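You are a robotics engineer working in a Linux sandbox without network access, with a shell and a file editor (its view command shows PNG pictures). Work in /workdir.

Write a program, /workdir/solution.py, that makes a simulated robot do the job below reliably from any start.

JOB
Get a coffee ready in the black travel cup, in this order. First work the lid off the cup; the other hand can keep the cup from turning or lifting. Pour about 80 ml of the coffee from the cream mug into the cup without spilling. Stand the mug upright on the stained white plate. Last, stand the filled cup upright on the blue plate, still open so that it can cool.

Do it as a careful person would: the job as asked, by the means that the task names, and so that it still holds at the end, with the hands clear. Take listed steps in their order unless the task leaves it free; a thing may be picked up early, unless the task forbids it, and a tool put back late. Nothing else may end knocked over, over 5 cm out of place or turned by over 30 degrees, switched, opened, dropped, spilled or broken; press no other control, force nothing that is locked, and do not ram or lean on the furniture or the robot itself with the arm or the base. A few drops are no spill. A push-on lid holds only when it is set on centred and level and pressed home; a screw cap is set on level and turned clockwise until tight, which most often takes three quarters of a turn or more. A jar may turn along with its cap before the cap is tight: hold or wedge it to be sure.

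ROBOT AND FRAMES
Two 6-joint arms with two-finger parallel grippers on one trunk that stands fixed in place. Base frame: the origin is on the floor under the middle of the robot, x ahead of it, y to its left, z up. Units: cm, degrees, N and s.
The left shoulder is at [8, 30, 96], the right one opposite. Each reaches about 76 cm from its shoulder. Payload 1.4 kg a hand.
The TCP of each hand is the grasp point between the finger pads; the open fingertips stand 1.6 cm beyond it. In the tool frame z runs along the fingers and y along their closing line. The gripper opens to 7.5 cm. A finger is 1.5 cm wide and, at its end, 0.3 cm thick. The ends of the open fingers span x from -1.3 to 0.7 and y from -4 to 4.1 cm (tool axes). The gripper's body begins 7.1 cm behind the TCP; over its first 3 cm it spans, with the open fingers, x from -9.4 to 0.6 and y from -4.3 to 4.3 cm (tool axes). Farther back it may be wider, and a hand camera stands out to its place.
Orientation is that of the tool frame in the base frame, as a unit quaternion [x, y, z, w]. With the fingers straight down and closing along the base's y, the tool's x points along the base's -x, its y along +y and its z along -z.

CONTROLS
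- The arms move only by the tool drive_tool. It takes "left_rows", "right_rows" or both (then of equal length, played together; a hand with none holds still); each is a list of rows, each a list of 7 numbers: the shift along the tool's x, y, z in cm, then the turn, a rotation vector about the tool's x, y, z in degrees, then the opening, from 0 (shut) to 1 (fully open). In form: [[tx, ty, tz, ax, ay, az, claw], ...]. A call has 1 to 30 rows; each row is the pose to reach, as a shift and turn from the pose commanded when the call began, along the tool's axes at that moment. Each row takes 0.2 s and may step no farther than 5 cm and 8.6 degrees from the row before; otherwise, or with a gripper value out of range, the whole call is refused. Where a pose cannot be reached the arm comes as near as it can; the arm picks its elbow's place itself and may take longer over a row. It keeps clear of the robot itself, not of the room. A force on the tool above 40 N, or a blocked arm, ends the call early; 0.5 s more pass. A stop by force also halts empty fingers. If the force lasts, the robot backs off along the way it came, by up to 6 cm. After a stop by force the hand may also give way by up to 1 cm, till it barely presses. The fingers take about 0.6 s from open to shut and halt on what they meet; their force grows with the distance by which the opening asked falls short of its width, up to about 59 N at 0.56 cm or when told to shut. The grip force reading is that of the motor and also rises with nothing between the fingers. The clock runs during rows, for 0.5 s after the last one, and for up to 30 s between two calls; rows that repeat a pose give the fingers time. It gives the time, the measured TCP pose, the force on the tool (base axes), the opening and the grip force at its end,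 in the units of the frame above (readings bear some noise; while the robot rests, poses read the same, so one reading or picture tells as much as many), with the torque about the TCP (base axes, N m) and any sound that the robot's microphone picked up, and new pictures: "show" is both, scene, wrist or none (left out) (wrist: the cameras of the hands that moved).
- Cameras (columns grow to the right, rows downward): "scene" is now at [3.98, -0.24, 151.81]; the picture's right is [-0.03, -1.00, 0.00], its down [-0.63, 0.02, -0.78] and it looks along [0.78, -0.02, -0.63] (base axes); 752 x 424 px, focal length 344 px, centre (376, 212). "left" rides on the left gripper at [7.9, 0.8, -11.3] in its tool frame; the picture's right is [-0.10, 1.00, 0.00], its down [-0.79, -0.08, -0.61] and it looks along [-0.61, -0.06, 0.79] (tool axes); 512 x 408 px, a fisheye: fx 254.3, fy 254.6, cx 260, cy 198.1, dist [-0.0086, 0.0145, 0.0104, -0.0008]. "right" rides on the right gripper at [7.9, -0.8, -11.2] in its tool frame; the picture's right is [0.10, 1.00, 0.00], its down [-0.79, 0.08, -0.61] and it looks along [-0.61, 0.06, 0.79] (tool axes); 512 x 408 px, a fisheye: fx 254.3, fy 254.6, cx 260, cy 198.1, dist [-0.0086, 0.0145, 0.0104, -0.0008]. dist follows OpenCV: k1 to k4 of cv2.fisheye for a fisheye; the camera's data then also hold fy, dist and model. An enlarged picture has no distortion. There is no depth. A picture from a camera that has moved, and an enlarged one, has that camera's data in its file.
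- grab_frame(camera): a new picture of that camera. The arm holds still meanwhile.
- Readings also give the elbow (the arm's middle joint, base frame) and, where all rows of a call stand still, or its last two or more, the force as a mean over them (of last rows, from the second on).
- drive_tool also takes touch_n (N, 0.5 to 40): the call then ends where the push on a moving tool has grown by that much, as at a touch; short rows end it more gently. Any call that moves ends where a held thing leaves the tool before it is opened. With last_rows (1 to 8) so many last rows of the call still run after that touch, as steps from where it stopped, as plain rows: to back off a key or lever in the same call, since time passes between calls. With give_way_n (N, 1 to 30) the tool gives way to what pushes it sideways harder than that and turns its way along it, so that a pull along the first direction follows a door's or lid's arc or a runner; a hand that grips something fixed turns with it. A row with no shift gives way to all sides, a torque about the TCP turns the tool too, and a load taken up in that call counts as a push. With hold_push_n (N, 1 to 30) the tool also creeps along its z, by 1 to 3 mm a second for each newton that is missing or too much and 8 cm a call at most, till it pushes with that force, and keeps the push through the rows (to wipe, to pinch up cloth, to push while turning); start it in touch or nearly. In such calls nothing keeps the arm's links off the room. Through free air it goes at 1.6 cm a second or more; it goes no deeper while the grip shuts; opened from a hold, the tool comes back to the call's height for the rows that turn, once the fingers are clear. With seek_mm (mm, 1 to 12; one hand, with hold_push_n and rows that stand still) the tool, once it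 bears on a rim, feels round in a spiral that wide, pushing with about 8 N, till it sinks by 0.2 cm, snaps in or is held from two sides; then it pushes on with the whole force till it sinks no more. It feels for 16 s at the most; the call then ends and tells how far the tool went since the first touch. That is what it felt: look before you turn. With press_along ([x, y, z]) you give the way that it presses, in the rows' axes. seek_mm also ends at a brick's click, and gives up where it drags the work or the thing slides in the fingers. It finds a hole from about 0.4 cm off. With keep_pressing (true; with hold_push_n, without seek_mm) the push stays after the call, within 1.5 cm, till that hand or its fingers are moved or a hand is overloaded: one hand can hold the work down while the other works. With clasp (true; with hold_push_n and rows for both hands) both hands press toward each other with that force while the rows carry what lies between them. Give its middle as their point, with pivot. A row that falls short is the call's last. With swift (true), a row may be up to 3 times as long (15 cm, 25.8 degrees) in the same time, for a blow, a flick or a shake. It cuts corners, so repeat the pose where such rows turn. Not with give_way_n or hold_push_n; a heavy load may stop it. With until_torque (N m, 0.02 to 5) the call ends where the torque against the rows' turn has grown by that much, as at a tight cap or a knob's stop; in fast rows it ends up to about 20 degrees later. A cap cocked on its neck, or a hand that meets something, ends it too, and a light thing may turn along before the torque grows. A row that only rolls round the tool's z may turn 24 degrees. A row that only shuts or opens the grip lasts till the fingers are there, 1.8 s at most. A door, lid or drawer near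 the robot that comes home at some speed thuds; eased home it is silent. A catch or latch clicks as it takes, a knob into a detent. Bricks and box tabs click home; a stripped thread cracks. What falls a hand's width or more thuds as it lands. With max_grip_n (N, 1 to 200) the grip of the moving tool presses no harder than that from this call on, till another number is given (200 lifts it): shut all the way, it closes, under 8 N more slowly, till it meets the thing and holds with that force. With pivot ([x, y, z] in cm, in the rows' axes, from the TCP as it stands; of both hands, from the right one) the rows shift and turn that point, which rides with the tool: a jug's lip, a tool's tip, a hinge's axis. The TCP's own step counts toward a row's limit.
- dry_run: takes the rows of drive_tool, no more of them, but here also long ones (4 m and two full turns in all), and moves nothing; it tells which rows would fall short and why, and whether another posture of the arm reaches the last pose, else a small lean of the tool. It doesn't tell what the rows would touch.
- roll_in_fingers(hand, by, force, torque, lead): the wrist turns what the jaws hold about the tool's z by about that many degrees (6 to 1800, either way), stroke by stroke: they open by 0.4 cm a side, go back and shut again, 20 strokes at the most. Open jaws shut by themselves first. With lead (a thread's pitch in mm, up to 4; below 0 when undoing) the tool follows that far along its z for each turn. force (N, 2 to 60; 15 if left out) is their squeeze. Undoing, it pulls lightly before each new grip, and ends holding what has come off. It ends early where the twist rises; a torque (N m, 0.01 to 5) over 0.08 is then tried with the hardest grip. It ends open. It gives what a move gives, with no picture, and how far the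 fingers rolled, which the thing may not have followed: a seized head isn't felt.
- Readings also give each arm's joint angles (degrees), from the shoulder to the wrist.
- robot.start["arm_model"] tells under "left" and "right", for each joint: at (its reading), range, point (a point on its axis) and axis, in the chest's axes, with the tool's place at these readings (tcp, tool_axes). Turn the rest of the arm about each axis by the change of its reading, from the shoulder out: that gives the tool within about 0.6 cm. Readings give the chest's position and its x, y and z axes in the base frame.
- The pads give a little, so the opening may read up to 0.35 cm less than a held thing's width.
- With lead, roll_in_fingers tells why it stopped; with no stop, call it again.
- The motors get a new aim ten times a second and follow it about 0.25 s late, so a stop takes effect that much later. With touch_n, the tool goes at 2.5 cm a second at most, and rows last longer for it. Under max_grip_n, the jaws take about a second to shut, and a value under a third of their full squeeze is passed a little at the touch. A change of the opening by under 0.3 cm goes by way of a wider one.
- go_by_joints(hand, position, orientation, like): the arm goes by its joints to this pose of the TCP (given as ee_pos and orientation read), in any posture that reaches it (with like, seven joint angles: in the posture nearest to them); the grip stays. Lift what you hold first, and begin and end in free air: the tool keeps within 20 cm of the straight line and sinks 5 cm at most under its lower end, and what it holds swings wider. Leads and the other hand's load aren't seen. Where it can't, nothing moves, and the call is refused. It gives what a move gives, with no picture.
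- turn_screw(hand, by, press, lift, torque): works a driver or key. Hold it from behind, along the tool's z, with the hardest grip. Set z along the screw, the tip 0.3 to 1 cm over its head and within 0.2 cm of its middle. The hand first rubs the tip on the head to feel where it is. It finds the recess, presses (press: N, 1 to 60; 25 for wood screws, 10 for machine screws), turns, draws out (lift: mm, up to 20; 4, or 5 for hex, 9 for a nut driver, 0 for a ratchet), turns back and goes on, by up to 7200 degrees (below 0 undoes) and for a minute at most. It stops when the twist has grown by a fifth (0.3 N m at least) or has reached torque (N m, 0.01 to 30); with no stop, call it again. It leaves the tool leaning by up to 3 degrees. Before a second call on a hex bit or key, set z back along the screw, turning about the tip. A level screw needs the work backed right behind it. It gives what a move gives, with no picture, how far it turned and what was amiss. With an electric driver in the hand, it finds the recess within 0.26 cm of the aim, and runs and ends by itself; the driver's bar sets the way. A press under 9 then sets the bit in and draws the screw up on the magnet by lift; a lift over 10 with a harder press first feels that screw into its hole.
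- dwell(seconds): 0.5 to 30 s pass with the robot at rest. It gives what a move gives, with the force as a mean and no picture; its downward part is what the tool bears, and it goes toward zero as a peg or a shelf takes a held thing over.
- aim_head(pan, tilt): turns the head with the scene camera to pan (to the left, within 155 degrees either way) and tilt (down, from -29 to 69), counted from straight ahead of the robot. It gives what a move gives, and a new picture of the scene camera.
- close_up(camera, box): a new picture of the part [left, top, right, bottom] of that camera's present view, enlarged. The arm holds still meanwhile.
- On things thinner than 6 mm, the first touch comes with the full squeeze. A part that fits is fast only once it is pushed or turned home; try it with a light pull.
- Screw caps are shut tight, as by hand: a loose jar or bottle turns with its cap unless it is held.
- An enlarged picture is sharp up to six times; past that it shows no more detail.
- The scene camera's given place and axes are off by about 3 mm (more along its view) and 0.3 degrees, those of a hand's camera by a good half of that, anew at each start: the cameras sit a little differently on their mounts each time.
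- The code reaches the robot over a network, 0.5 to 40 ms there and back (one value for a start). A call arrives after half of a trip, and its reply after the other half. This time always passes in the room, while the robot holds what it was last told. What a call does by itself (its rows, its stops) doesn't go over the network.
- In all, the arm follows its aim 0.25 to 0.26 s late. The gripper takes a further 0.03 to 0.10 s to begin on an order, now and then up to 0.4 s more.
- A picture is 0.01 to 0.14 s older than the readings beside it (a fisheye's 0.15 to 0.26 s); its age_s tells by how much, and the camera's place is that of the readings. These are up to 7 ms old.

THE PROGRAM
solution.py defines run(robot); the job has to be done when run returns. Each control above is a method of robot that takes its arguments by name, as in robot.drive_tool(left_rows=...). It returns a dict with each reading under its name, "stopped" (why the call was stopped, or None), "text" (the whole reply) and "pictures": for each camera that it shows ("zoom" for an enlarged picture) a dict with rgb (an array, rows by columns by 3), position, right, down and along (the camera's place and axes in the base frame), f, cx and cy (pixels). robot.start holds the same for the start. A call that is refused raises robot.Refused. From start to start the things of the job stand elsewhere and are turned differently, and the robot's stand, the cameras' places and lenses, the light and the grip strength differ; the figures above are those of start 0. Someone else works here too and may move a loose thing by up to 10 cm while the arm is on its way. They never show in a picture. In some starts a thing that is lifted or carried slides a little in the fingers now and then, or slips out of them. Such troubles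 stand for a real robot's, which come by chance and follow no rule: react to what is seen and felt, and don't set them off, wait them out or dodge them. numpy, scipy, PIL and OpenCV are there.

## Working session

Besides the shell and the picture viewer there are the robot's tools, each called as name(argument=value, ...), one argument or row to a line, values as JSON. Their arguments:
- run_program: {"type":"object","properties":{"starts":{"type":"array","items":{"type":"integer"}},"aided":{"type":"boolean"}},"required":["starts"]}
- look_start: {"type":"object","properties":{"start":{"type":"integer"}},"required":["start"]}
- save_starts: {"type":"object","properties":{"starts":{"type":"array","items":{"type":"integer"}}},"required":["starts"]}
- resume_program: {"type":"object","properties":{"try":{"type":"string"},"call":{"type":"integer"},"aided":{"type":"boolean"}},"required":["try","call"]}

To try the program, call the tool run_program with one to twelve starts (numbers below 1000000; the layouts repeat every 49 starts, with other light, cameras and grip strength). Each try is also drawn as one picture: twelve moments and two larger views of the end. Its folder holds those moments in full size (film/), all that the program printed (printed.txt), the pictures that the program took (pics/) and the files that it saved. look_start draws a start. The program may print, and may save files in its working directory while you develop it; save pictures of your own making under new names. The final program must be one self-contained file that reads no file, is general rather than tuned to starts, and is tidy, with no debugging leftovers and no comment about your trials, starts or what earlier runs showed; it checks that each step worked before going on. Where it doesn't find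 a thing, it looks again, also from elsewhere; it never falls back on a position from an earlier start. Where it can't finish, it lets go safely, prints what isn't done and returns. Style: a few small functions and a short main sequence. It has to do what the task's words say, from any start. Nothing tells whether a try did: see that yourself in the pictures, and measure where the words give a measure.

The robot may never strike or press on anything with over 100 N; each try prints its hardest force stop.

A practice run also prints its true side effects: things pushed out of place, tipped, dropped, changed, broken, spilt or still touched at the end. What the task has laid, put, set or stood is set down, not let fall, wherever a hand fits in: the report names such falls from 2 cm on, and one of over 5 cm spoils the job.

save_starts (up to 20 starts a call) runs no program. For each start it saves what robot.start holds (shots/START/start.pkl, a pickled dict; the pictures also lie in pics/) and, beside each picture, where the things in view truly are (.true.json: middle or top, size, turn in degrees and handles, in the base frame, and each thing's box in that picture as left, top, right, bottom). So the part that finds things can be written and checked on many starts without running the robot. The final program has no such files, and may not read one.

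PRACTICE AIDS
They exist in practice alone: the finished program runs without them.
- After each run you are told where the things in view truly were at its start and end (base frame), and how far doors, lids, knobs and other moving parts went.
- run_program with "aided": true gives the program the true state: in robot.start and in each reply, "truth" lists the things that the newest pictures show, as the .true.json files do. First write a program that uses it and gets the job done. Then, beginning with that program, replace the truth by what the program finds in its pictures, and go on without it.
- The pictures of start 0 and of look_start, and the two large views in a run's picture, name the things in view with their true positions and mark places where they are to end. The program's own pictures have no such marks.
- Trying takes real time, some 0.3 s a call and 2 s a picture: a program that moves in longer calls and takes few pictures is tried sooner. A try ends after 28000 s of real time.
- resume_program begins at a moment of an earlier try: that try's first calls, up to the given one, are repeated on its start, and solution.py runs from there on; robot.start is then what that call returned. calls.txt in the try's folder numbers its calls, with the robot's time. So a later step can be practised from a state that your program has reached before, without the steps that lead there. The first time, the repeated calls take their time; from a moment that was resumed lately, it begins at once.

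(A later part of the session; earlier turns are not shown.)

```bash
cd /workdir && cat src/4_plans.py src/6_rig.py
```

```text
# ---------------------------------------------------------------- plans

LEFT, RIGHT = 1, -1
AROUND = range(-180, 180, 10)


def approaches(place, start, headings, dips, pad=shift()):
    """Ways to a grasp in the thing's frame, each as three tool poses: standing off, half way in, gripping.

    place: where the pads grip, and start: where they come from, both as (ahead, left, up) of the heading.
    """
    return np.array([[spin(z=heading) @ shift(*place + np.multiply(start, t)) @ spin(y=90 + dip) @ pad
                      for t in (1, 0.5, 0)] for dip in dips for heading in headings])


# claw: the opening on the way in. force: of the grip, in N. widths: what the grip reads when it is right.
Hold = namedtuple('Hold', 'side claw force widths ways')
BY_WAIST = Hold(RIGHT, 1, 45, (5.2, 6.5), np.vstack([
    approaches((-0.2, 0, z), (-7, 0, 1.7), range(68, 118, 2), [dip], spin(z=180))
    for z, dip in ((4.7, 42), (5.1, 38), (4.4, 46), (4.9, 46), (5.4, 42), (5.3, 46))]))
BY_LID = Hold(LEFT, 1, 45, (6.6, 7.3),
              approaches((-0.4, 0, 9.8), (-6.5, 0, 0), range(-110, -25, 5), (25, 30, 20, 35, 15)))
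BY_TOP = Hold(RIGHT, 1, 40, (5.9, 7.3),
              approaches((0, 0, 9.8), (-6.5, 0, 1), AROUND, (40, 35, 45, 30, 25, 20, 15), shift(1.8, 0, 0.8)))
BY_HANDLE = Hold(LEFT, 0.7, 200, (0.9, 2.1), np.vstack([
    approaches((-out, 0, z), (-5.5, 0, 1.5), [180], [dip])
    for out, z, dip in ((7.5, 3.8, 38), (7.5, 3.9, 43), (7.7, 4.2, 34), (8.0, 5.0, 30), (8.1, 5.4, 27))]))
BY_RIM = Hold(LEFT, 0.45, 200, (0.25, 1.6), np.vstack([
    approaches((0.15, y, 9.9 - 0.025 * dip), (-2, 0, 6), AROUND, [dip])
    for dip in (50, 45, 55, 40, 35, 30, 25) for y in (-3.55, 3.55)]))
BY_RIM = BY_RIM._replace(ways=BY_RIM.ways[BY_RIM.ways[:, 2, 0, 3] < 2])
POUR_YAWS = np.arange(95, 141, 5)

# way: the approach in the room. start: the thing's pose once the fingers have shut. end: where it is to go.
Move = namedtuple('Move', 'name hold way start end')


def tipped(cup, yaw, tilt, near=0.0):
    """The pose of the mug when it is tipped toward the cup: beside it, or with near = 1 over its mouth."""
    short = (1 - near) * np.interp(tilt, (0, 40), (8.5, 6.2)) + near * 1.85
    above = np.interp(tilt, (0, 35, 45, 55, 68, 80, 95), (1.8, 3.8, 3.3, 2.6, 2.1, 1.7, 1.5))
    lip = shift(*cup[:3, 3]) @ spin(z=yaw + max(0, 42 - tilt)) @ shift(0, -short, 10 + above)
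    return lip @ spin(x=-tilt) @ shift(*-MUG_LIP)


def turned(poses, yaws):
    return (np.reshape(poses, (-1, 1, 4, 4)) @ [spin(z=yaw) for yaw in yaws]).reshape(-1, 4, 4)


def less(scores, cost):
    return scores / (1 + cost)


class Room:
    """The worktop's front edge and the poses of the things on it."""

    def __init__(self, edge, poses):
        self.edge, self.poses = edge, poses

    def without(self, *names):
        return Room(self.edge, {name: pose for name, pose in self.poses.items() if name not in names})

    def having(self, **poses):
        return Room(self.edge, {**self.poses, **poses})

    def to_plate(self, pose):
        return min((apart(pose, plate) for name, plate in self.poses.items() if 'plate' in name), default=np.inf)

    def resting(self, name, pose):
        """The pose of a thing that stands upright at this place, on the worktop or on a plate."""
        height = PLATE_WELL * (self.without(name).to_plate(pose) < 8)
        return standing(*pose[:2, 3], yaw_of(pose) if name == 'mug' else 0, height)

    def over_rims(self, pose, sag):
        """The pose of a carried thing, raised if it is near a plate."""
        height = np.interp(self.to_plate(pose), (15.5, 22), (4.7 + sag, 0))
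        return shift(z=max(0, COUNTER + height - pose[2, 3])) @ pose

    def gap(self, poses, balls, worktop=True):
        """How far the balls stay from everything, for each of the poses that they ride on."""
        x, y, z = np.moveaxis(np.float32(poses[..., :3, :3] @ balls[:, :3].T + poses[..., :3, 3:]), -2, 0)
        gap = np.hypot(np.maximum(self.edge + FREE_DEPTH + 6 - x, 0), np.maximum(z - COUNTER - 8, 0))
        if worktop:
            gap = np.minimum(gap, 0.4 + np.hypot(np.maximum(self.edge - 1 - x, 0), np.maximum(z - COUNTER, 0)))
        for name, pose in self.poses.items():
            for out, radius, height in THINGS[name].posts:
                px, py, top = apply(pose, [out, 0, height])
                beside = np.hypot(x - px, y - py) - radius
                gap = np.minimum(gap, np.hypot(np.maximum(beside, 0), np.maximum(z - top, 0)))
        return (gap - balls[:, 3]).min(-1)

    def ease(self, side, ways):
        """1 for a way of tool poses with plenty of reach and room, falling to 0 and below for one without."""
        q = joints(side, ways)
        slack, bend = np.minimum(q - LOWEST, HIGHEST - q).min(-1), (q[..., 2] - 30) / 34
        space = np.interp(self.gap(ways, HAND), (-1, 0.6, 1.4, 3), (-1, 0, 0.15, 1))
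        return np.min([(slack - 2) / 12, bend * abs(bend), space], (0, -1))

    def spots(self, name, ys, yaws=(0,), margin=2):
        """Free places for a thing on the front part of the worktop."""
        xs = self.edge + np.arange(THINGS[name].posts[0][1] + 1.5, FREE_DEPTH - 5, 2)
        spots = turned([standing(x, y) for x in xs for y in ys], yaws)
        return spots[self.without(name).gap(spots, THINGS[name].balls, False) > margin]

    def route(self, side, name, grasp, start, end, sag=0.0):
        """Poses of a held thing from start to end: straight, else round what is in the way, else over it."""
        room, middle = self.without(name), line(start, end, np.inf, np.inf, 2)[0]
        detours = sorted(product(range(-18, 19, 6), range(-18, 19, 6), (0, 4, 11)), key=lambda d: norm(d) + 6 * d[2])
        for x, y, z in detours:
            if x < min(0, self.edge + 4 - middle[0, 3]):
                continue
            path = [start]
            for corner in (shift(z=z) @ start, shift(x, y, z) @ middle, shift(z=z) @ end, end):
                path += line(path[-1], corner, 2, 5, 0)
            path = np.array([room.over_rims(pose, sag) for pose in path])
            gaps = room.gap(path, THINGS[name].balls, False)
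            limit = min(0, room.ease(side, path[[0, -1]] @ grasp) - 0.1)
            if room.ease(side, path @ grasp) > limit and gaps.min() > min(1.5, gaps[0] - 0.2, gaps[-1] - 0.2):
                return path
        return None

    def grasps(self, name, hold):
        """The workable grasps of a thing with their ease. A handle that is gripped askew swings into line."""
        found, by_handle = [], hold.ways is BY_HANDLE.ways
        for skew in range(-32, 33, 8) if by_handle else [0]:
            start = self.poses[name] @ shift(6.8) @ spin(z=skew) @ shift(-6.8)
            cost = (skew / 10) ** 2 + by_handle * np.arange(len(hold.ways)) ** 2 / 10
            ease = less(self.without(name).ease(hold.side, start @ hold.ways), cost)
            if not skew or self.without(name).gap(start, THINGS[name].balls, False) > 1:
                found += [(e, Move(name, hold, start @ way, start, None)) for e, way in zip(ease, hold.ways) if e > 0]
        return found

    def easiest(self, name, hold):
        grasps = self.grasps(name, hold)
        if not grasps:
            raise Setback(f'the {name} is out of reach')
        return max(grasps, key=lambda grasp: grasp[0])[1]

    def best_end(self, grasps, ends, worth=1.0):
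        """The best move from one of the grasps to one of the end poses, or None."""
        options = []
        for ease, move in grasps if len(ends) else []:
            out, _, grasp = inv(move.start) @ move.way
            turn = np.arccos(np.clip(ends[:, :3, 0] @ move.start[:3, 0], -1, 1))
            scores = self.without(move.name).ease(move.hold.side, ends[:, None] @ [out, HOVER @ grasp, grasp])
            scores = less(np.minimum(scores, ease) * worth, turn / 15)
            options.append((scores.max(), move._replace(end=ends[scores.argmax()]), grasp))
        for score, move, grasp in sorted(options, key=lambda option: -option[0])[:8]:
            start, end = HOVER @ move.start, HOVER @ move.end
            if score > 0 and self.route(move.hold.side, move.name, grasp, start, end) is not None:
                return move
        return None

    def transfer(self, name, holds, ends, worth=1.0):
        move = self.best_end([grasp for hold in holds for grasp in self.grasps(name, hold)], ends, worth)
        turn = abs(yaw_of(inv(move.start) @ move.end)) if move and name == 'mug' else 0
        return move if move and (apart(move.start, move.end) > 2.4 or turn > 15) else None


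def on_plate(room, plate):
    """Poses in which a thing stands on this plate, with their worth: its middle is best."""
    places = [shift(-short, 0, PLATE_WELL) @ room.poses[plate] for short in (0, 1.8)]
    return turned(places, AROUND), np.repeat([1, 0.15], len(AROUND))


def opening_ease(room, cups):
    """For each place of the cup, the ease of each pair of a hold on its waist and a grasp of its lid."""
    hold, pull = (room.without('cup').ease(by.side, cups[:, None, None] @ by.ways) for by in (BY_WAIST, BY_LID))
    between = np.degrees(np.arccos(np.clip(-BY_WAIST.ways[:, 0, :3, 1] @ BY_LID.ways[:, 0, :3, 1].T, -1, 1)))
    knuckles = BY_WAIST.ways[:, 2, 2] @ [0, 0, -5.5, 1]
    fingers = (between - 141) / 16 - np.maximum(knuckles - 8.4, 0)[:, None]
    return np.minimum(np.minimum(hold[:, :, None], pull[:, None]), fingers)


def pouring_ease(room, cups, grasp=BY_HANDLE.ways[0, 2]):
    """For each place of the cup, the ease of pouring from each side. The head has to see into the mug."""
    ways = np.array([[tipped(shift(), yaw, tilt) @ grasp for tilt in (0, 35, 55, 75, 92)] for yaw in POUR_YAWS])
    aside = np.abs(POUR_YAWS - 108 - np.degrees(np.arctan2(cups[:, 1, 3:], cups[:, 0, 3:] - 4)))
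    ease = room.without('mug', 'cup').ease(LEFT, cups[:, None, None] @ ways)
    return less(np.minimum(ease, (27 - aside) / 8), aside / 100)


def working_ease(room, cups, shut):
    """How well each place of the cup serves for what is still to be done with it."""
    ease = pouring_ease(room, cups).max(1)
    return np.minimum(ease, opening_ease(room, cups).max((1, 2))) if shut else ease


def stations(room, shut):
    """Places to work on the cup, with their worth: its own, unless others are clearly better."""
    cup = room.poses['cup'][None]
    own = working_ease(room, cup, shut)
    if own[0] < 0.5:
        spots = room.spots('cup', np.arange(-24, 12, 1.5))
        worth = less(working_ease(room, spots, shut), norm((spots - cup)[:, :2, 3], axis=1) / 200)
        better = worth > max(1.6 * own[0], 0)
        if better.any():
            return spots[better], worth[better]
    return cup[own > 0], own[own > 0]


def mug_move(room, shut):
    """A move that leaves the mug out of the way, with its handle toward the left hand."""
    cups, worth = stations(room.without('mug'), shut)
    if not len(cups):
        return None
    cup = cups[worth.argmax()]
    later, spots = room.having(cup=cup).without('mug'), room.spots('mug', range(-4, 36, 3), range(110, 200, 15))
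    askew = turned(spots, (-12, 0, 12))[:, None] @ BY_HANDLE.ways[0]
    worth = np.minimum(np.maximum(later.ease(LEFT, askew), -0.5).reshape(-1, 3).mean(1),
                       (later.gap(spots, THINGS['mug'].balls, False) - 2) / 2)
    spots, worth = spots[worth > 0], worth[worth > 0]
    if shut:
        worth = worth * [opening_ease(later.having(mug=spot), cup[None]).max() for spot in spots]
    worth = less(worth, norm(spots[:, :2, 3] - room.poses['mug'][:2, 3], axis=1) / 150)
    return room.transfer('mug', [BY_HANDLE, BY_RIM], spots[worth > 0], worth[worth > 0])


def mug_turn(room):
    """A move of either hand that brings the mug's handle part of the way toward the left hand."""
    def awkward(mug):
        return abs(wrap(yaw_of(mug) - 155)) + 12 * max(apart(mug, shift(8, 30)) - 56, 0)

    spots = room.spots('mug', range(-4, 36, 4), range(-180, 180, 20))
    gain = awkward(room.poses['mug']) - np.array([awkward(spot) for spot in spots])
    worth = np.clip(gain / 150, 0, 1) * np.clip(room.without('mug').gap(spots, THINGS['mug'].balls, False) / 6, 0, 1)
    holds = [hold._replace(side=side) for hold in (BY_HANDLE, BY_RIM) for side in (LEFT, RIGHT)]
    return room.transfer('mug', holds, spots[gain > 25], worth[gain > 25])


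def preparation(room, shut):
    """A move that makes the cup easier to open and to fill, or None."""
    cups, worth = stations(room, shut)
    handy = max((ease for ease, _ in room.grasps('mug', BY_HANDLE)), default=0)
    hindered = worth.max(initial=0) < 0.4 * stations(room.without('mug'), shut)[1].max(initial=0)
    move = mug_move(room, shut) if handy < 0.25 or hindered else None
    if not move and handy < 0.06:
        move = mug_turn(room)
    if not move and len(cups) and apart(cups[0], room.poses['cup']):
        ends = turned(cups, range(-40, 41, 20))
        move = room.transfer('cup', [BY_TOP], ends, np.repeat(worth, 5)) or mug_move(room, shut)
    return move


def lid_room(room, spots):
    """1 for places where the lid is well out of the way of all that follows, falling to 0 for those where it is not."""
    cup, mug, white, blue = itemgetter('cup', 'mug', 'white plate', 'blue plate')(room.poses)
    beside = tipped(cup, POUR_YAWS[pouring_ease(room, cup[None]).argmax()], 0)
    lanes = np.vstack([np.linspace(a, b, 16) for a, b in ((beside, mug), (beside, white), (cup, blue))])
    aside = norm(spots[:, None, :2, 3] - lanes[:, :2, 3], axis=-1)
    to_handle, depth = room.easiest('mug', BY_HANDLE).way, spots[:, 0, 3] - room.edge
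    to_hand = np.array([Room(np.inf, {'lid': spot}).gap(to_handle, HAND).min() for spot in spots])
    space = np.min([room.gap(spots, THINGS['lid'].balls, False), 2 * (depth - 3), 2 * (FREE_DEPTH - 6 - depth),
                    2 * aside[:, 0] - 17, 3 * to_hand - 5], 0)
    return np.clip(space / 5, 0, 1) * np.interp(aside.min(1), (5, 9), (0.1, 1))


def lid_place(room, grasp):
    """A pose in which the lid can be laid on the worktop. It may lean, so that the hand's camera stays clear."""
    heading = yaw_of(grasp @ spin(y=-90))
    spots = room.spots('lid', np.arange(-24, room.poses['white plate'][1, 3] + 18, 1.5), range(-70, 31, 20), 1)
    leans = np.array([0, 8, 16, 24, 32])
    ends = spots[:, None] @ [shift(z=3.55 * np.sin(np.radians(a))) @ spin(y=a) @ spin(z=-heading) for a in leans]
    ease = room.ease(LEFT, np.stack([ends, HOVER @ ends, shift(-5, 0, 4) @ ends], 2) @ grasp)
    far = norm(spots[:, :2, 3] - room.poses['cup'][:2, 3], axis=1)
    scores = less(np.maximum(ease, 0) * lid_room(room, spots)[:, None], (leans / 35) ** 2 + (far[:, None] / 28) ** 2)
    if not scores.size or scores.max() <= 0:
        raise Setback('there is no free place for the lid')
    return ends[np.unravel_index(scores.argmax(), scores.shape)]


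# ---------------------------------------------------------------- the robot

class Rig:
    """The robot with its latest readings and what it knows of the room."""

    def __init__(self, robot):
        self.robot, self.now = robot, dict(robot.start)
        self.arms = {LEFT: Arm(self, 'left', LEFT), RIGHT: Arm(self, 'right', RIGHT)}
        self.room, self.wide = Room(None, {}), None
        self.shapes = {name: thing.shapes[0] for name, thing in THINGS.items()}
        self.volumes, self.doubted = [], {}

    @property
    def shut(self):
        return self.shapes['cup'] is SHUT_CUP

    @property
    def poured(self):
        return self.volumes[0] - self.volumes[-1] if self.volumes else 0.0

    def call(self, control, **arguments):
        try:
            reply = getattr(self.robot, control)(**arguments)
        except self.robot.Refused as refusal:
            raise Setback(refusal) from refusal
        self.now.update(reply)
        return reply

    def drive(self, **arguments):
        reply = self.call('drive_tool', **arguments)
        if reply['stopped']:
            self.call('dwell', seconds=1.5)
            for arm in self.arms.values():
                if arm.name + '_rows' in arguments:
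                    arm.regain()
            raise Setback(reply['stopped'])
        return reply

    def zoom(self, point, half):
        """An enlarged picture of the scene that reaches this far above and below the point."""
        size = np.array(self.wide['rgb'].shape[1::-1])
        reach = size / size[1] * half * self.wide['f'] / ((point - self.wide['position']) @ self.wide['along'])
        middle = np.clip(project(self.wide, point), reach, size - reach)
        box = np.r_[middle - reach, middle + reach].round().astype(int).tolist()
        return self.call('close_up', camera='scene', box=box)['pictures']['zoom']

    def portrait(self, name, pose):
        return self.zoom(middle(self.shapes[name], pose), max(9, THINGS[name].posts[0][1] + 2))

    def covers(self, name):
        """Balls that fill whatever may hide this thing."""
        poses = {arm.move.name: arm.carried for arm in self.arms.values() if arm.move}
        poses.update(self.room.without('lid').poses)
        things = [balls_at(pose, THINGS[other].balls) for other, pose in poses.items() if other != name]
        return np.vstack([arm.body() for arm in self.arms.values()] + things)

    def match(self, name, guess):
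        """Look closely whether the thing stands about here, and if so note its place."""
        guess, balls = self.room.resting(name, guess), self.covers(name)
        pic = self.portrait(name, guess)
        shapes = [self.shapes[name]] if self.volumes else THINGS[name].shapes
        pose, share, shape = max(((*fit(pic, shape, guess, balls, 36), shape) for shape in shapes), key=itemgetter(1))
        if share > 0.43:
            self.room.poses[name] = self.room.resting(name, with_handle(pic, pose) if name == 'mug' else pose)
            self.shapes[name] = shape
        return share > 0.43

    def find(self, name):
        if name in self.room.poses and self.match(name, self.room.poses[name]):
            return True
        places = scan(self.wide, self.shapes[name], self.room.edge, self.covers(name))
        return any(self.match(name, place) for place in places)

    def survey(self):
        """Take the arms out of the view and find everything, turning the head if need be."""
        for arm in self.arms.values():
            arm.park()
        missing = [name for name in THINGS if name != 'lid']
        for pan, tilt in (0, 46), (22, 44), (-22, 44), (0, 58):
            self.wide = self.call('aim_head', pan=pan, tilt=tilt)['pictures']['scene']
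            self.room.edge = self.room.edge or worktop_edge(self.wide)
            missing = [name for name in missing if not self.find(name)]
            if not missing:
                return self.shut or self.find('lid')
        raise Setback(f'the {missing[0]} is not in sight')

    def confirm(self, *names):
        """Make sure that these things still stand where they stood, as far as that can be told past the arms."""
        for name in names:
            shape, known, balls = self.shapes[name], self.room.poses[name], self.covers(name)
            points = outline(self.wide, shape, known)[0]
            wrongly_doubted = name in self.doubted and apart(self.doubted[name], known) < 0.8
            if hidden(self.wide, points, balls).mean() < 0.55 and not wrongly_doubted:
                pic = self.portrait(name, known)
                pose, share = fit(pic, shape, known, balls, 9)
                if share < 0.36 or norm(np.cross((pose - known)[:3, 3], unit(known[:3, 3] - pic['position']))) > 1:
                    self.doubted[name] = known
                    raise Setback(f'the {name} is no longer where it was')

    def hand_picture(self, arm):
        """A picture of the hand's camera, once the arm has come to rest, with the camera's place corrected."""
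        self.call('dwell', seconds=1)
        pic = self.call('grab_frame', camera=arm.name)['pictures'][arm.name]
        offset = camera_shift(pic, arm.pose, arm.width) if arm.claw else None
        arm.camera_shifts += [] if offset is None else [offset]
        pic['position'] = pic['position'] + arm.pose[:3, 1] * np.median(arm.camera_shifts or [0])
        return pic

    def sight(self, arm, name, expected):
        """The thing's pose by the hand's camera, and so with the same error as the arm's readings."""
        pic, shape, balls = self.hand_picture(arm), self.shapes[name], self.covers(name)
        fits = [fit(pic, shape, expected, balls, span, (2, 2, 2, 5), farther)
                for span, farther in [(9, 0), *product([45], (-0.12, -0.06, 0, 0.06, 0.12))]]
        pose, share = max(fits, key=lambda f: f[1] - 0.02 * norm(middle(shape, f[0]) - middle(shape, expected)))
        if share < 0.45:
            raise Setback(f'the {name} is not where the hand expects it')
        return pose

    def hang(self, arm):
        """How far the pads have slid on the mug's handle, and by how many degrees it has swung down between them."""
        def droop(mug):
            return turn_of(inv(mug) @ arm.pose @ arm.load)[1]

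        pic, balls = self.hand_picture(arm), self.covers('mug')
        guesses = [arm.pose @ PAD @ spin(y=angle) @ inv(PAD) @ arm.load @ shift(z=-drop)
                   for drop in (0, 1.5, 3, 4.5) for angle in (0, 10, 20, 30, 40)]
        fits = [fit(pic, MUG, guess, balls, 12, (1, 0.7, 1, 5)) for guess in guesses]
        pose, share = max(fits, key=lambda f: f[1] - 0.004 * abs(droop(f[0])))
        if share < 0.65:
            return np.zeros(3), arm.droop
        return ((inv(pose) @ arm.pose - inv(arm.load)) @ PAD)[:3, 3], max(0, droop(pose))
```

```bash
cd /workdir && cat src/7_steps.py
```

```text
# ---------------------------------------------------------------- handling

def eased(side, way, tilt):
    """The approach with as much of its tilt taken back as the arm needs to stay clear of full stretch."""
    ways = np.array([about(way[2, :3, 3], -part * tilt) @ way for part in np.linspace(0, 1, 6)])
    return ways[np.minimum(joints(side, ways[:, 1:])[..., 2].min(1), 43).argmax()]


def take(rig, move):
    """Close in on a thing under the hand's own camera, and grip it."""
    arm, known = rig.arms[move.hold.side], rig.room.poses[move.name]
    arm.claw, seen, way = move.hold.claw, known, move.way
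    arm.fly(joints(arm.side, way[0]))
    rig.confirm('cup', 'mug')
    arm.swing(joints(arm.side, way[0]))
    for look in range(4):
        seen, before = rig.sight(arm, move.name, seen), way
        way = eased(arm.side, seen @ inv(known) @ move.way, turn_of(seen @ inv(known)))
        arm.way_out, last = way[0], look == 3 or look > 0 and norm((way - before)[2, :3, 3]) < 0.7
        arm.glide(way[2 if last else 1], 0.8)
        arm.settle()
        if last:
            break
    arm.grip(0, move.hold.force)
    arm.move, arm.load = move, inv(arm.goal) @ seen @ inv(known) @ move.start
    stray = (seen - known)[:2, 3]
    arm.grasp = inv(shift(*stray - np.clip(stray, -1.5, 1.5)) @ move.start) @ arm.goal
    arm.weight_at = apply(arm.load, [0, 0, 4])
    if not arm.holding:
        raise Setback(f'the fingers have missed the {move.name}')


def sits_firmly(rig, arm):
    """Check that the thing is still held, and allow for any slide of a handle. Returns whether it sits as it did."""
    if not arm.holding:
        raise Setback(f'the {arm.move.name} has slipped out of the fingers')
    slid, arm.droop = rig.hang(arm) if arm.move.hold.ways is BY_HANDLE.ways else (np.zeros(3), 0.0)
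    if norm(slid) > 1.4:
        arm.grasp, arm.load = shift(*slid) @ arm.grasp, arm.load @ shift(*-slid)
    return norm(slid) < 2 and arm.droop < 14


def check_grip(rig, arm):
    if not sits_firmly(rig, arm):
        raise Setback(f'the {arm.move.name} hangs too loosely in the fingers')


def lift(rig, arm):
    """Raise the thing just off the worktop, where it comes to no harm if it slips."""
    name = arm.move.name
    rig.room, arm.trim = rig.room.without(name), np.zeros(6)
    arm.glide(HOVER @ arm.goal, 0.5, THINGS[name].weight + rig.poured / (100 if name == 'cup' else -100))


def course(rig, arm, end):
    """The poses that take what the hand holds to just over this one."""
    path = rig.room.route(arm.side, arm.move.name, inv(arm.load), arm.carried, HOVER @ end, arm.sag)
    if path is None:
        raise Setback(f'there is no free way for the {arm.move.name}')
    return np.array([*line(arm.carried, path[0], 1, 4, 0), *path])


def carry(rig, arm, end):
    """Follow the course. Check the grip before rising over a rim, and the things near the end before and after."""
    check_grip(rig, arm)
    path = course(rig, arm, end)
    near = [name for name, pose in rig.room.without('lid').poses.items() if apart(pose, end) < 17]
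    rise = np.argmax(path[:, 2, 3] > arm.carried[2, 3] + 0.5)
    if rise:
        arm.follow(path[:rise] @ arm.grasp)
        check_grip(rig, arm)
    rig.confirm(*near)
    arm.follow(path[rise:] @ arm.grasp)
    rig.confirm(*near)


def release(rig, arm):
    """Open the fingers and draw them back the way they came. If the thing has fallen, they rise clear of it first."""
    if arm.move:
        fallen = not arm.holding and arm.move.name not in rig.room.poses
        arm.glide(shift(z=3 * fallen) @ arm.goal, weight=0)
        arm.relax()
        arm.way_out = arm.goal @ inv(arm.move.way[2]) @ arm.move.way[0]
        arm.grip(arm.move.hold.claw)
        arm.move = None
    if arm.way_out is not None:
        way_out, arm.way_out = arm.way_out, None
        arm.glide(way_out)


def put(rig, arm, end):
    """Lower what the hand holds till it bears on its support, and let go."""
    sits_firmly(rig, arm)
    if arm.carried[2, 3] > end[2, 3]:
        arm.glide(end @ arm.grasp, 0.6)
    arm.glide(shift(z=-0.8) @ end @ arm.grasp, 0.3, 0)
    rig.room.poses[arm.move.name] = rig.room.resting(arm.move.name, end)
    release(rig, arm)


def perform(rig, move):
    arm = rig.arms[move.hold.side]
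    take(rig, move)
    lift(rig, arm)
    carry(rig, arm, move.end)
    put(rig, arm, move.end)


def put_away(rig, arm):
    """Stand a carried mug or cup down on the spot if that is free, else where it came from. The lid has its place."""
    name, end = arm.move.name, standing(*arm.carried[:2, 3], yaw_of(arm.carried))
    free = rig.room.gap(shift(z=-2) @ end, THINGS[name].balls, False) > 0.5 and end[0, 3] > rig.room.edge + 5
    if name == 'lid' or not free:
        end = arm.move.start
        if apart(end, arm.carried) > 2:
            arm.follow(course(rig, arm, end) @ arm.grasp)
    put(rig, arm, end)


def let_go(rig):
    """Take the hands away, and put down whatever they still carry."""
    laden = [arm for arm in rig.arms.values() if arm.holding and arm.move.name not in rig.room.poses]
    free = [arm for arm in rig.arms.values() if arm not in laden]
    for arm in free:
        release(rig, arm)
    for arm in free:
        arm.park()
    for arm in laden:
        put_away(rig, arm)


# ---------------------------------------------------------------- the job

def prepare(rig):
    """Move the cup and the mug, if need be, to where the hands can work on them."""
    for _ in range(5):
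        move = preparation(rig.room, rig.shut)
        if not move:
            return
        perform(rig, move)
        rig.survey()


def tug(rig, *goals):
    """Move both hands at once. Returns whether the lid was heard to pop."""
    rows = {}
    for arm, goal in zip(rig.arms.values(), goals):
        rows.update(arm.rows([arm.aim_for(pose) for pose in line(arm.goal, goal, np.inf, np.inf, 4)]))
    return 'pop' in rig.drive(**rows)['text']


def pull_apart(rig):
    """Rock the lid upward and push the cup down, a little at a time, till they have parted.

    Should the cup slide up through the fingers instead, its taper shows in their opening, and it is lowered again.
    """
    left, right = rig.arms.values()
    seat, rest, width, gap = left.goal, right.goal, right.width, (left.pose - right.pose)[2, 3]
    height, popped, slid = 0.0, False, 0.0
    try:
        for rock in (4, -4) * 6:
            height += 2 if popped else 0.8
            lean = about(seat[:3, 3], unit(seat[:3, 2] * [1, 1, 0]) * (0 if popped else rock))
            popped |= tug(rig, shift(z=height) @ lean @ seat, shift(z=0 if popped else -0.8) @ right.goal)
            slid = np.clip((width - right.width) / CUP_TAPER, 0, 2)
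            if not left.holding or slid > 1.2 and not popped:
                break
            if (left.pose - right.pose)[2, 3] - gap - slid > 2.5:
                return
        raise Setback('the lid does not come off')
    except Setback:
        if not right.holding:
            release(rig, right)
        if left.holding:
            left.glide(seat)
        raise
    finally:
        if right.holding:
            right.glide(shift(z=-slid) @ rest)


def open_cup(rig):
    prepare(rig)
    left, cup = rig.arms[LEFT], rig.room.poses['cup']
    ease = opening_ease(rig.room, cup[None])[0]
    if ease.max() <= 0:
        raise Setback('the hands have no room to open the cup')
    waist, top = np.unravel_index(ease.argmax(), ease.shape)
    place = lid_place(rig.room, inv(LID_SEAT) @ BY_LID.ways[top, 2])
    take(rig, Move('cup', BY_WAIST, cup @ BY_WAIST.ways[waist], cup, None))
    take(rig, Move('cup', BY_LID, cup @ BY_LID.ways[top], cup, None))
    pull_apart(rig)
    way_out = shift(z=4) @ cup @ BY_LID.ways[top, ::-1] @ left.load @ left.grasp
    left.move, left.droop = left.move._replace(name='lid', start=place), 0.0
    left.load, left.grasp, rig.room = left.load @ LID_SEAT, inv(LID_SEAT) @ left.grasp, rig.room.without('lid')
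    left.follow(way_out)
    let_go(rig)


def aim_lip(rig, arm, yaw, tilt):
    """Tip the mug beside the cup, not so far that it runs, and see where it is and what it holds.

    Returns how far its lip was off the aim, and the millilitres.
    """
    target = tipped(rig.room.poses['cup'], yaw, tilt)
    arm.glide(target @ arm.grasp, 0.7)
    rig.call('dwell', seconds=1.5)
    mug, volume = gauge(rig.zoom(apply(target, MUG_LIP), 10), target)
    arm.grasp = inv(mug) @ arm.pose
    return norm(apply(mug, MUG_LIP) - apply(target, MUG_LIP)), volume


def pour_once(rig, arm, yaw, ready):
    """Bring the lip over the cup, tip out what is missing and draw back, all in one movement."""
    tilts = stroke(ready, rig.volumes[-1], PORTION - rig.poured)
    ramp = [(ready, near) for near in (0.06, 0.2, 0.4, 0.6, 0.8, 0.94, 1)]
    rows = ramp + [(tilt, 1) for tilt in tilts] + ramp[::-2] + [(ready, 0)]
    rig.volumes.append(remainder(rig.volumes[-1], tilts))
    arm.follow([tipped(rig.room.poses['cup'], yaw, *row) @ arm.grasp for row in rows],
               THINGS['mug'].weight - rig.poured / 100, brisk=True)


def fill(rig, arm, yaw):
    """Pour, measuring the coffee in the mug before and after, and top up if too little has run."""
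    aim_lip(rig, arm, yaw, 38)
    readings = [aim_lip(rig, arm, yaw, 48)[1]]
    for ready in 52, 59, 59, 59:
        rig.volumes.append(readings[0])
        for look in range(4):
            miss, volume = aim_lip(rig, arm, yaw, ready)
            readings.append(volume)
            rig.volumes[-1] = np.median(readings)
            if look and rig.poured >= ENOUGH:
                return
            if look and miss < 0.6:
                break
        if miss > 1.5:
            raise Setback("the mug's lip does not come to rest where it should")
        rig.confirm('cup')
        pour_once(rig, arm, yaw, ready)
        readings = rig.volumes[-1:]


def pour(rig):
    """Fill the cup and, with the same grasp if that reaches, stand the mug on its plate."""
    prepare(rig)
    arm, cup, move = rig.arms[LEFT], rig.room.poses['cup'], rig.room.easiest('mug', BY_HANDLE)
    ease = pouring_ease(rig.room, cup[None], inv(move.start) @ move.way[2])[0]
    if ease.max() <= 0:
        raise Setback('the hand has no room to pour')
    take(rig, move)
    yaw, grasp = POUR_YAWS[ease.argmax()], arm.grasp @ arm.load
    lift(rig, arm)
    carry(rig, arm, inv(HOVER) @ tipped(cup, yaw, 0))
    check_grip(rig, arm)
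    try:
        fill(rig, arm, yaw)
    finally:
        if arm.holding:
            arm.glide(shift(z=1) @ tipped(cup, yaw, 42) @ arm.grasp)
            arm.grasp = grasp @ inv(arm.load)
            arm.glide(rig.room.over_rims(shift(z=1) @ tipped(cup, yaw, 0), arm.sag) @ arm.grasp)
    move = rig.room.best_end([(1, move)], *on_plate(rig.room, 'white plate'))
    if move:
        carry(rig, arm, move.end)
        put(rig, arm, move.end)


def served(rig, name, plate):
    return apart(rig.room.poses[name], rig.room.poses[plate]) < 3


def serve(rig, name, plate, *holds):
    move = rig.room.transfer(name, holds, *on_plate(rig.room, plate))
    if not move:
        raise Setback(f'the {name} or the {plate} is out of reach')
    perform(rig, move)


Step = namedtuple('Step', 'words done do')
JOB = [
    Step('take the lid off the cup', lambda rig: not rig.shut, open_cup),
    Step('pour the coffee', lambda rig: rig.poured >= ENOUGH, pour),
    Step('stand the mug on the white plate', lambda rig: served(rig, 'mug', 'white plate'),
         lambda rig: serve(rig, 'mug', 'white plate', BY_HANDLE, BY_RIM)),
    Step('stand the cup on the blue plate', lambda rig: served(rig, 'cup', 'blue plate'),
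         lambda rig: serve(rig, 'cup', 'blue plate', BY_TOP)),
]


def run(robot):
    """Look, do the first step that is not done, and look again. A setback that keeps recurring ends the work."""
    rig, steps, setbacks = Rig(robot), JOB, Counter()
    for spare in range(16, -4, -1):
        try:
            let_go(rig)
            if spare < 0 or max(setbacks.values(), default=0) > 4:
                break
            rig.survey()
            steps = [step for step in JOB if not step.done(rig)]
            if not steps or not spare:
                break
            steps[0].do(rig)
        except (Setback, ValueError, cv2.error) as setback:
            print(f'Setback: {setback}.')
            setbacks[str(setback)] += 1
    print(f'About {rig.poured:.0f} ml poured.', *[f'Not done: {step.words}.' for step in steps])
```

```bash
cd /workdir && cat src/2_vision.py
```

```text
# ---------------------------------------------------------------- outlines in pictures

# profile: (radius, height) round the axis. colour: lightness, yellowness and redness beside the worktop's.
# tint: the worth of a step in these at the outline. shade: that of a step in lightness of either sign.
Shape = namedtuple('Shape', 'profile colour tint shade')
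BLACK = (-1.05, -0.05, 0.01), (-3.0, 4.0, 0), 0
SHUT_CUP = Shape([(0, 0), (2.37, 0), (2.53, 0.2), (3.16, 8.9), (3.54, 8.9), (3.56, 10.3), (0, 10.3)], *BLACK)
OPEN_CUP = Shape([(0, 0), (2.37, 0), (2.53, 0.2), (3.25, 10.0), (0, 10.0)], *BLACK)
LID = Shape([(0, 0), (3.54, 0), (3.56, 1.4), (0, 1.4)], *BLACK)
MUG = Shape([(0, 0), (3.25, 0), (3.72, 0.35), (3.84, 1.0), (3.97, 9.3), (3.86, MUG_TOP), (3.63, MUG_TOP),
             (MUG_MOUTH, 9.3), (MUG_BORE, MUG_FLOOR), (0, MUG_FLOOR)], (-0.12, 0.15, 0.04), (0, 22.0, 0), 8)
HANDLE = [(4.4, 0, 7.9), (5.4, 0, 8.1), (6.35, 0, 7.75), (7.0, 0, 6.9), (7.2, 0, 5.7), (6.8, 0, 4.2), (5.75, 0, 2.85),
          (4.4, 0, 2.0)]
HANDLE_HALF = np.array([0.47, 0.7, 0.47])
PLATE = [(0, 0), (6, 0), (9.9, 1.8), (9.9, 2.0), (0, 2.0)]
WHITE_PLATE = Shape(PLATE, (0, 0, 0.04), (5.0, -10.0, 0), 10)
BLUE_PLATE = Shape(PLATE, (-0.65, -0.37, -0.18), (-1.0, -4.0, -3.0), 0)

# posts: (x, radius, height) of the cylinders that a standing thing fills. balls: (x, y, z, radius) of
# those that a carried thing fills. weight: in N.
Thing = namedtuple('Thing', 'shapes posts balls weight')
THINGS = {
    'blue plate': Thing([BLUE_PLATE], [(0, 10, 2)], np.zeros((0, 4)), 0),
    'white plate': Thing([WHITE_PLATE], [(0, 10, 2)], np.zeros((0, 4)), 0),
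    'cup': Thing([SHUT_CUP, OPEN_CUP], [(0, 3.6, 10.3)], np.array([(0, 0, 2.7, 2.9), (0, 0, 7.5, 3.7)]), 1.2),
    'mug': Thing([MUG], [(0, 4, MUG_TOP), (6.2, 1.6, 8.5)],
                 np.array([(0, 0, 4, 4.3), (0, 0, 7, 4.3), (5.8, 0, 5.5, 2)]), 4.5),
    'lid': Thing([LID], [(0, 3.6, 1.4)], np.array([(0, 0, 3, 3.8)]), 0.2),
}


def middle(shape, pose):
    return apply(pose, [0, 0, np.max(shape.profile, 0)[1] / 2])


def project(pic, points):
    d = np.asarray(points, float) - pic['position']
    x, y, z = d @ pic['right'], d @ pic['down'], d @ pic['along']
    if pic.get('model') == 'fisheye':
        r = np.hypot(x, y) + 1e-9
        angle = np.arctan2(r, z)
        scale = angle * np.polyval([*pic['dist'][::-1], 1], angle ** 2) / r
    else:
        scale = 1 / np.maximum(z, 0.1)
    return np.stack([pic['cx'] + pic['f'] * x * scale, pic['cy'] + pic.get('fy', pic['f']) * y * scale], -1)


def in_view(pic, uv):
    return ((uv > 3) & (uv < np.array(pic['rgb'].shape[1::-1]) - 3)).all(-1)


def colour_image(pic):
    """The picture's lightness, yellowness and redness, relative to the pale surfaces in view."""
    if 'colours' not in pic:
        r, g, b = cv2.split(np.log(cv2.GaussianBlur(np.float32(pic['rgb']), (0, 0), 0.8) + 30))
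        image = np.dstack([(r + g) / 2, cv2.GaussianBlur(g - b, (0, 0), 1), cv2.GaussianBlur(r - g, (0, 0), 1)])
        some = image[::4, ::4].reshape(-1, 3)
        pic['colours'] = image - np.median(some[some[:, 0] >= np.median(some[:, 0])], 0)
    return pic['colours']


def colours(pic, uv):
    flat = np.float32(uv - 0.5).reshape(len(uv), -1, 2)
    found = cv2.remap(colour_image(pic), flat[..., 0], flat[..., 1], cv2.INTER_LINEAR, borderMode=cv2.BORDER_REPLICATE)
    return found.reshape(*uv.shape[:-1], 3)


def contrast(shape, step):
    return step @ shape.tint + shape.shade * np.abs(step[..., 0])


def contour(shape, eye, gap):
    """Points and normals where the sight from the eye grazes a round thing, in the thing's frame."""
    profile = np.array(shape.profile, float)
    far, along = np.hypot(*eye[:2]), np.diff(profile, axis=0)
    normal = unit(along[:, ::-1] * [1, -1])
    rows = []
    for k, ((r, z), (nr, nz)) in enumerate(zip(profile, normal)):
        graze = (r - nz * (eye[2] - z) / nr) / far if nr > 1e-6 else 2
        count = int(norm(along[k]) / gap) if abs(graze) < 1 else 0
        rows += [(*(profile[k] + along[k] * (i + 0.5) / count), sign * np.arccos(graze), nr, nz)
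                 for i in range(count) for sign in (-1, 1)]
        if k and normal[k - 1, 0] * nz > normal[k - 1, 1] * nr:
            angles = np.arange(-np.pi, np.pi, gap / r)
            facing = np.c_[far * np.cos(angles) - r, np.full(len(angles), eye[2] - z)] @ normal[k - 1:k + 1].T
            rows += [(r, z, a, *unit(np.abs(f[::-1]) @ normal[k - 1:k + 1]))
                     for a, f in zip(angles, facing) if f[0] * f[1] < 0]
    r, z, angle, nr, nz = np.array(rows).T
    c, s = np.cos(angle + np.arctan2(eye[1], eye[0])), np.sin(angle + np.arctan2(eye[1], eye[0]))
    points, normals = np.c_[r * c, r * s, z], np.c_[nr * c, nr * s, nz]
    sight = points[:, None] + unit(eye - points)[:, None] * np.arange(0 if shape.shade else -6, 8, 0.3)[:, None]
    outside = profile[1:profile[:, 1].argmax() + 1]
    wall = np.interp(sight[..., 2], outside[:, 1], outside[:, 0], 0, 0) * (sight[..., 2] < outside[-1, 1] - 0.2)
    free = (np.hypot(sight[..., 0], sight[..., 1]) > wall - 0.05).all(1)
    return points[free], normals[free]


def hidden(pic, points, balls):
    """Which points have one of the balls (x, y, z, radius) between them and the camera."""
    sight, centres = points - pic['position'], balls[:, :3] - pic['position']
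    depth = unit(sight) @ centres.T
    met = (centres ** 2).sum(1) - depth ** 2 < balls[:, 3] ** 2
    return (met & (depth > 3) & (depth < norm(sight, axis=-1)[..., None])).any(-1)


def outline(pic, shape, pose, balls=None, gap=0.3):
    """The visible outline: its points in the room, their pixels and the outward pixel normals."""
    points, normals = contour(shape, apply(inv(pose), pic['position']), gap)
    points, normals = apply(pose, points), normals @ pose[:3, :3].T
    uv = project(pic, points)
    tangent = project(pic, points + 0.01 * unit(np.cross(normals, points - pic['position']))) - uv
    keep = np.ones(len(uv), bool) if balls is None else in_view(pic, uv) & ~hidden(pic, points, balls)
    return points[keep], uv[keep], unit(tangent[keep, ::-1] * [-1, 1])


def edge_offsets(pic, shape, uv, out, reach):
    """How far outward the thing's edge lies from each outline pixel, and how clear it is."""
    steps = np.arange(-reach - 1.5, reach + 1.6, 0.5)
    across = colours(pic, uv[:, None] + out[:, None] * steps[:, None])
    strength, steps = np.maximum(contrast(shape, across[:, :-6] - across[:, 6:]), 1e-6), steps[3:-3]
    peak = strength >= np.maximum(np.roll(strength, 1, 1), np.roll(strength, -1, 1))
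    best = (np.tanh(strength) * peak * np.exp(-0.7 * (steps / reach) ** 2)).argmax(1)[:, None]
    clear = np.take_along_axis(strength, best, 1)
    weight = np.maximum(strength - 0.6 * clear, 0) * (np.abs(np.arange(len(steps)) - best) <= 3)
    return (weight * steps).sum(1) / weight.sum(1), np.tanh(clear[:, 0])


def slide(pic, shape, pose, balls, span):
    """Swing the pose round the camera, by up to span pixels, to where its outline meets most edges."""
    _, uv, out = outline(pic, shape, pose, balls, 0.45)
    if not len(uv):
        return pose
    moves = np.array(list(product(np.arange(-span, span + 1, 3.0), repeat=2)))
    at = uv + moves[:, None]
    score = np.tanh(contrast(shape, colours(pic, at - 2.5 * out) - colours(pic, at + 2.5 * out))).mean(1)
    eye, axes, centre = pic['position'], np.array([pic['right'], pic['down']]), middle(shape, pose)
    rate = project(pic, centre + np.cross(np.radians(axes), centre - eye)) - project(pic, centre)
    return about(eye, np.linalg.solve(rate.T, moves[score.argmax()]) @ axes) @ pose


def refine(pic, shape, pose, balls, expected, spread):
    """Fit the outline to the edges. spread: how far x, y, z and the tilt may lie from the expected pose.

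    Returns the pose and the share of the visible outline that lies on a clear edge.
    """
    prior = 1 / np.r_[spread[:3], np.radians([spread[3]] * 3)]
    for reach in (8, 6, 4, 3, 3):
        points, uv, out = outline(pic, shape, pose, balls)
        if len(uv) < 25:
            return pose, 0.0
        offset, clear = edge_offsets(pic, shape, uv, out, reach)
        rate = np.stack([((project(pic, points + 0.01 * e) - uv) * out).sum(1) * 100 for e in np.eye(3)], 1)
        jacobian = np.c_[rate, np.cross(points - pose[:3, 3], rate)]
        away = np.r_[pose[:3, 3] - expected[:3, 3], np.radians(turn_of(pose @ inv(expected)))]
        step = np.zeros(6)
        for scale in reach / np.array([1, 2, 3, 4, 4]):
            weight = 0.4 * clear / np.sqrt(1 + ((offset - jacobian @ step) / scale) ** 4)
            step = np.linalg.lstsq(np.vstack([jacobian * weight[:, None], np.diag(prior)]),
                                   np.r_[offset * weight, -prior * away], rcond=None)[0]
        pose = shift(*step[:3]) @ about(pose[:3, 3], np.degrees(step[3:])) @ pose
    return pose, np.mean((np.abs(offset - jacobian @ step) < 1.5) & (clear > 0.3))


def fit(pic, shape, guess, balls, span, spread=(1, 1, 0.5, 0.3), farther=0.0):
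    start = shift(*farther * (middle(shape, guess) - pic['position'])) @ guess
    return refine(pic, shape, slide(pic, shape, start, balls, span), balls, guess, spread)


def worktop_edge(pic):
    """The x of the worktop's front, which shows as the farthest step from dark cabinets to pale."""
    x, y = np.meshgrid(np.arange(20, 66, 0.25), np.arange(-40, 40), indexing='ij')
    light = np.median(colours(pic, project(pic, np.dstack([x, y, 0 * x + COUNTER - 3.8])))[..., 0], 1)
    dark = np.flatnonzero(light < -0.75)
    if not len(dark):
        raise Setback("the worktop's edge is not in sight")
    return x[dark[-1], 0]


def likeness(pic, shape, pose):
    """The share of what lies inside the outline that has the thing's colour."""
    uv = outline(pic, shape, pose)[1]
    inner = np.vstack([uv.mean(0) + (uv - uv.mean(0)) * k for k in (0.6, 0.8)])
    return np.mean(norm((colours(pic, inner) - shape.colour) / [0.55, 0.08, 0.07], axis=1) < 1)


def scan(pic, shape, edge, balls):
    """The places on the worktop where a thing of this shape may stand, the likeliest first."""
    moves = np.array(list(product(np.arange(-4, 4, 0.4), np.arange(-4, 4, 0.4), [0])))
    found, places = [], []
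    for x, y in product(edge + np.arange(5, FREE_DEPTH + 10, 8), range(-56, 57, 8)):
        points, _, out = outline(pic, shape, standing(x, y), None, 0.15 * np.max(shape.profile, 0)[0])
        uv, free = project(pic, points + moves[:, None]), ~hidden(pic, points + moves[:, None], balls)
        edges = np.tanh(contrast(shape, colours(pic, uv - 1.7 * out) - colours(pic, uv + 1.7 * out)) / 2)
        score = (edges * free).sum(1) / np.maximum(free.sum(1), 0.6 * len(points))
        pose = shift(*moves[score.argmax()]) @ standing(x, y)
        found.append((score.max() * likeness(pic, shape, pose), pose))
    for score, pose in sorted(found, key=lambda hit: -hit[0]):
        if score > 0.1 and all(apart(pose, other) > 5 for other in places):
            places.append(pose)
    return places[:4]


def handle_edges(pic, mug):
    """How clearly the picture shows the pale top and the two sides of the handle of a mug in this pose."""
    bow = np.linspace(0, len(HANDLE) - 1, 40)
    bow = np.stack([np.interp(bow, range(len(HANDLE)), c) for c in np.transpose(HANDLE)], 1)
    sight = unit(apply(inv(mug), pic['position']) - bow)
    across = unit(np.cross(np.gradient(bow, axis=0), sight))
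    sides = []
    for out in (across, -across):
        points = bow + unit(out * HANDLE_HALF) * HANDLE_HALF
        ray = points[:, None] + sight[:, None] * np.arange(0, 14, 0.3)[:, None]
        free = ((norm(ray[..., :2], axis=-1) > 4.2) | (ray[..., 2] > MUG_TOP + 0.2)).all(1)
        uv = project(pic, apply(mug, points[:, None] + out[:, None] * np.arange(-0.25, 0.26, 0.05)[:, None]))
        seen = colours(pic, uv)
        step = seen[:, :-4] - seen[:, 4:]
        clear = np.tanh(np.maximum(contrast(MUG, step), 8 * np.abs(step[..., 0])).max(1))
        sides.append((clear - 0.45) @ free / np.sqrt(free.sum() + 1) - free.mean())
    rim, top = colours(pic, project(pic, apply(mug, [(3.75, 0, MUG_TOP), (6.2, 0, 8.3)])))[:, 0]
    return min(sides) - 5 * np.clip(rim - top - 0.12, 0, 0.4)


def with_handle(pic, mug):
    return max((mug @ spin(z=yaw) for yaw in np.arange(-180, 180, 1.5)), key=lambda pose: handle_edges(pic, pose))


def camera_shift(pic, hand, width):
    """How far along the tool's y a hand's camera sits off its given place, by the fingers' edges, or None."""
    back, offsets = np.linspace(0.5, 3, 12), []
    for sign in (1, -1):
        edge = np.c_[-0.6 - 0.9 * back, np.full(12, sign * width / 2), 1.6 - back]
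        uv = project(pic, apply(hand, edge))
        inward = project(pic, apply(hand, edge - [0, sign, 0])) - uv
        offset, clear = edge_offsets(pic, LID, uv, unit(inward), 12)
        if np.median(clear) < 0.8:
            return None
        offsets.append(np.median((offset / norm(inward, axis=1))[clear > 0.7]))
    return (offsets[0] - offsets[1]) / 2 if abs(sum(offsets)) < 0.35 else None


def patch(dark, mouth):
    """The connected part of the dark pixels that lies most within the mug's mouth."""
    dark = cv2.morphologyEx(np.uint8(dark), cv2.MORPH_OPEN, np.ones((5, 5)))
    count, labels = cv2.connectedComponents(dark)
    inside = np.bincount(labels.ravel(), np.where(mouth, 1.0, -0.5).ravel() * dark.ravel(), count)
    if inside.max() < 1000:
        raise Setback('the coffee in the mug is not in sight')
    return labels == inside.argmax()


def coffee_edge(pic, mug):
    """Sight lines to the outline of the coffee in a tilted mug. It is darker still than the shaded floor."""
    light = colour_image(pic)[..., 0]
    ring = [(4.4 * np.cos(a), 4.4 * np.sin(a), MUG_TOP) for a in np.linspace(0, 2 * np.pi, 30)]
    mouth = cv2.fillPoly(np.zeros(light.shape, np.uint8), [np.int32(project(pic, apply(mug, ring)))], 1)
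    dark = patch(light < -1.15, mouth)
    coffee = patch(light < max(np.median(light[dark]) + 0.15, -1.4), mouth)
    coffee = cv2.dilate(np.uint8(coffee), np.ones((5, 5))) & dark
    cv2.fillConvexPoly(coffee, cv2.convexHull(cv2.findNonZero(coffee)), 1)
    edge = cv2.findContours(coffee, cv2.RETR_EXTERNAL, cv2.CHAIN_APPROX_NONE)[0][0]
    uv = (edge[::4, 0] + 0.5 - [pic['cx'], pic['cy']]) / pic['f']
    return pic['along'] + uv @ [pic['right'], pic['down']]


def gauge(pic, expected):
    """The pose of the tilted mug and the millilitres in it.

    The coffee's outline is made by the near rim, by the wall and by the floor, which fixes both.
    """
    rays, eye = coffee_edge(pic, expected), pic['position']

    def pose(x):
        return shift(*x[:3]) @ expected @ shift(z=5) @ spin(*x[3:5]) @ shift(z=-5)

    def misfit(x, scale):
        mug = pose(x)
        mouth = eye + rays * ((apply(mug, [0, 0, MUG_TOP - 0.1]) - eye) @ mug[:3, 2] / (rays @ mug[:3, 2:3]))
        mouth, level = apply(inv(mug), [mouth, eye + rays * (mug[2, 3] + x[5] - eye[2]) / rays[:, 2:]])
        outside = np.max([np.hypot(*mouth.T[:2]) - MUG_MOUTH, np.hypot(*level.T[:2]) - MUG_BORE,
                          MUG_FLOOR - level[:, 2]], 0)
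        return np.r_[0.4 * np.arcsinh(outside / scale), x[:3] / 1.5, x[3:5] / 5]

    rough = [least_squares(misfit, [0, 0, 0, tilt, 0, level], args=[0.3]).x for tilt in (-5, 5) for level in (1, 3)]
    best = min((least_squares(misfit, x, args=[0.04]) for x in rough), key=lambda found: found.cost)
    if np.median(np.abs(best.fun)) > 0.4:
        raise Setback('the coffee in the mug cannot be made out')
    return pose(best.x), mug_volume(tilt_of(pose(best.x)), best.x[5])


# ---------------------------------------------------------------- coffee

def mug_volume(tilt, level):
    """Millilitres in the tilted mug when the coffee stands this high over the middle of its foot."""
    z = np.arange(MUG_FLOOR - 0.16, MUG_TOP, 0.1)
    wet = np.subtract.outer(level, z * np.cos(np.radians(tilt))) / (MUG_BORE * np.sin(np.radians(tilt)))
    wet = np.clip(wet, -1, 1)
    return 0.1 * MUG_BORE ** 2 * (np.arccos(-wet) + wet * np.sqrt(1 - wet ** 2)).sum(-1)


def lip_height(tilt):
    return MUG_TOP * np.cos(np.radians(tilt)) - MUG_MOUTH * np.sin(np.radians(tilt))


def remainder(volume, tilts):
    """What stays in the mug after these rows of tilts. The lip works as a round weir."""
    heads = np.linspace(0, 2.5, 11)
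    for tilt in np.interp(np.arange(0, len(tilts) - 1, 0.25), range(len(tilts)), tilts):
        volume -= 0.05 * WEIR * np.interp(volume, mug_volume(tilt, lip_height(tilt) + heads), heads) ** 2
    return volume


def stroke(ready, volume, portion):
    """Rows of tilts that pour the portion. They are brisk, since a thin stream runs down the mug's side."""
    rises = [np.linspace(ready, peak, 1 + int(np.ceil((peak - ready) / 7.8))) for peak in np.arange(ready + 5, 92, 0.5)]
    return min((np.r_[rise, rise[::-1]] for rise in rises), key=lambda t: abs(volume - remainder(volume, t) - portion))
```

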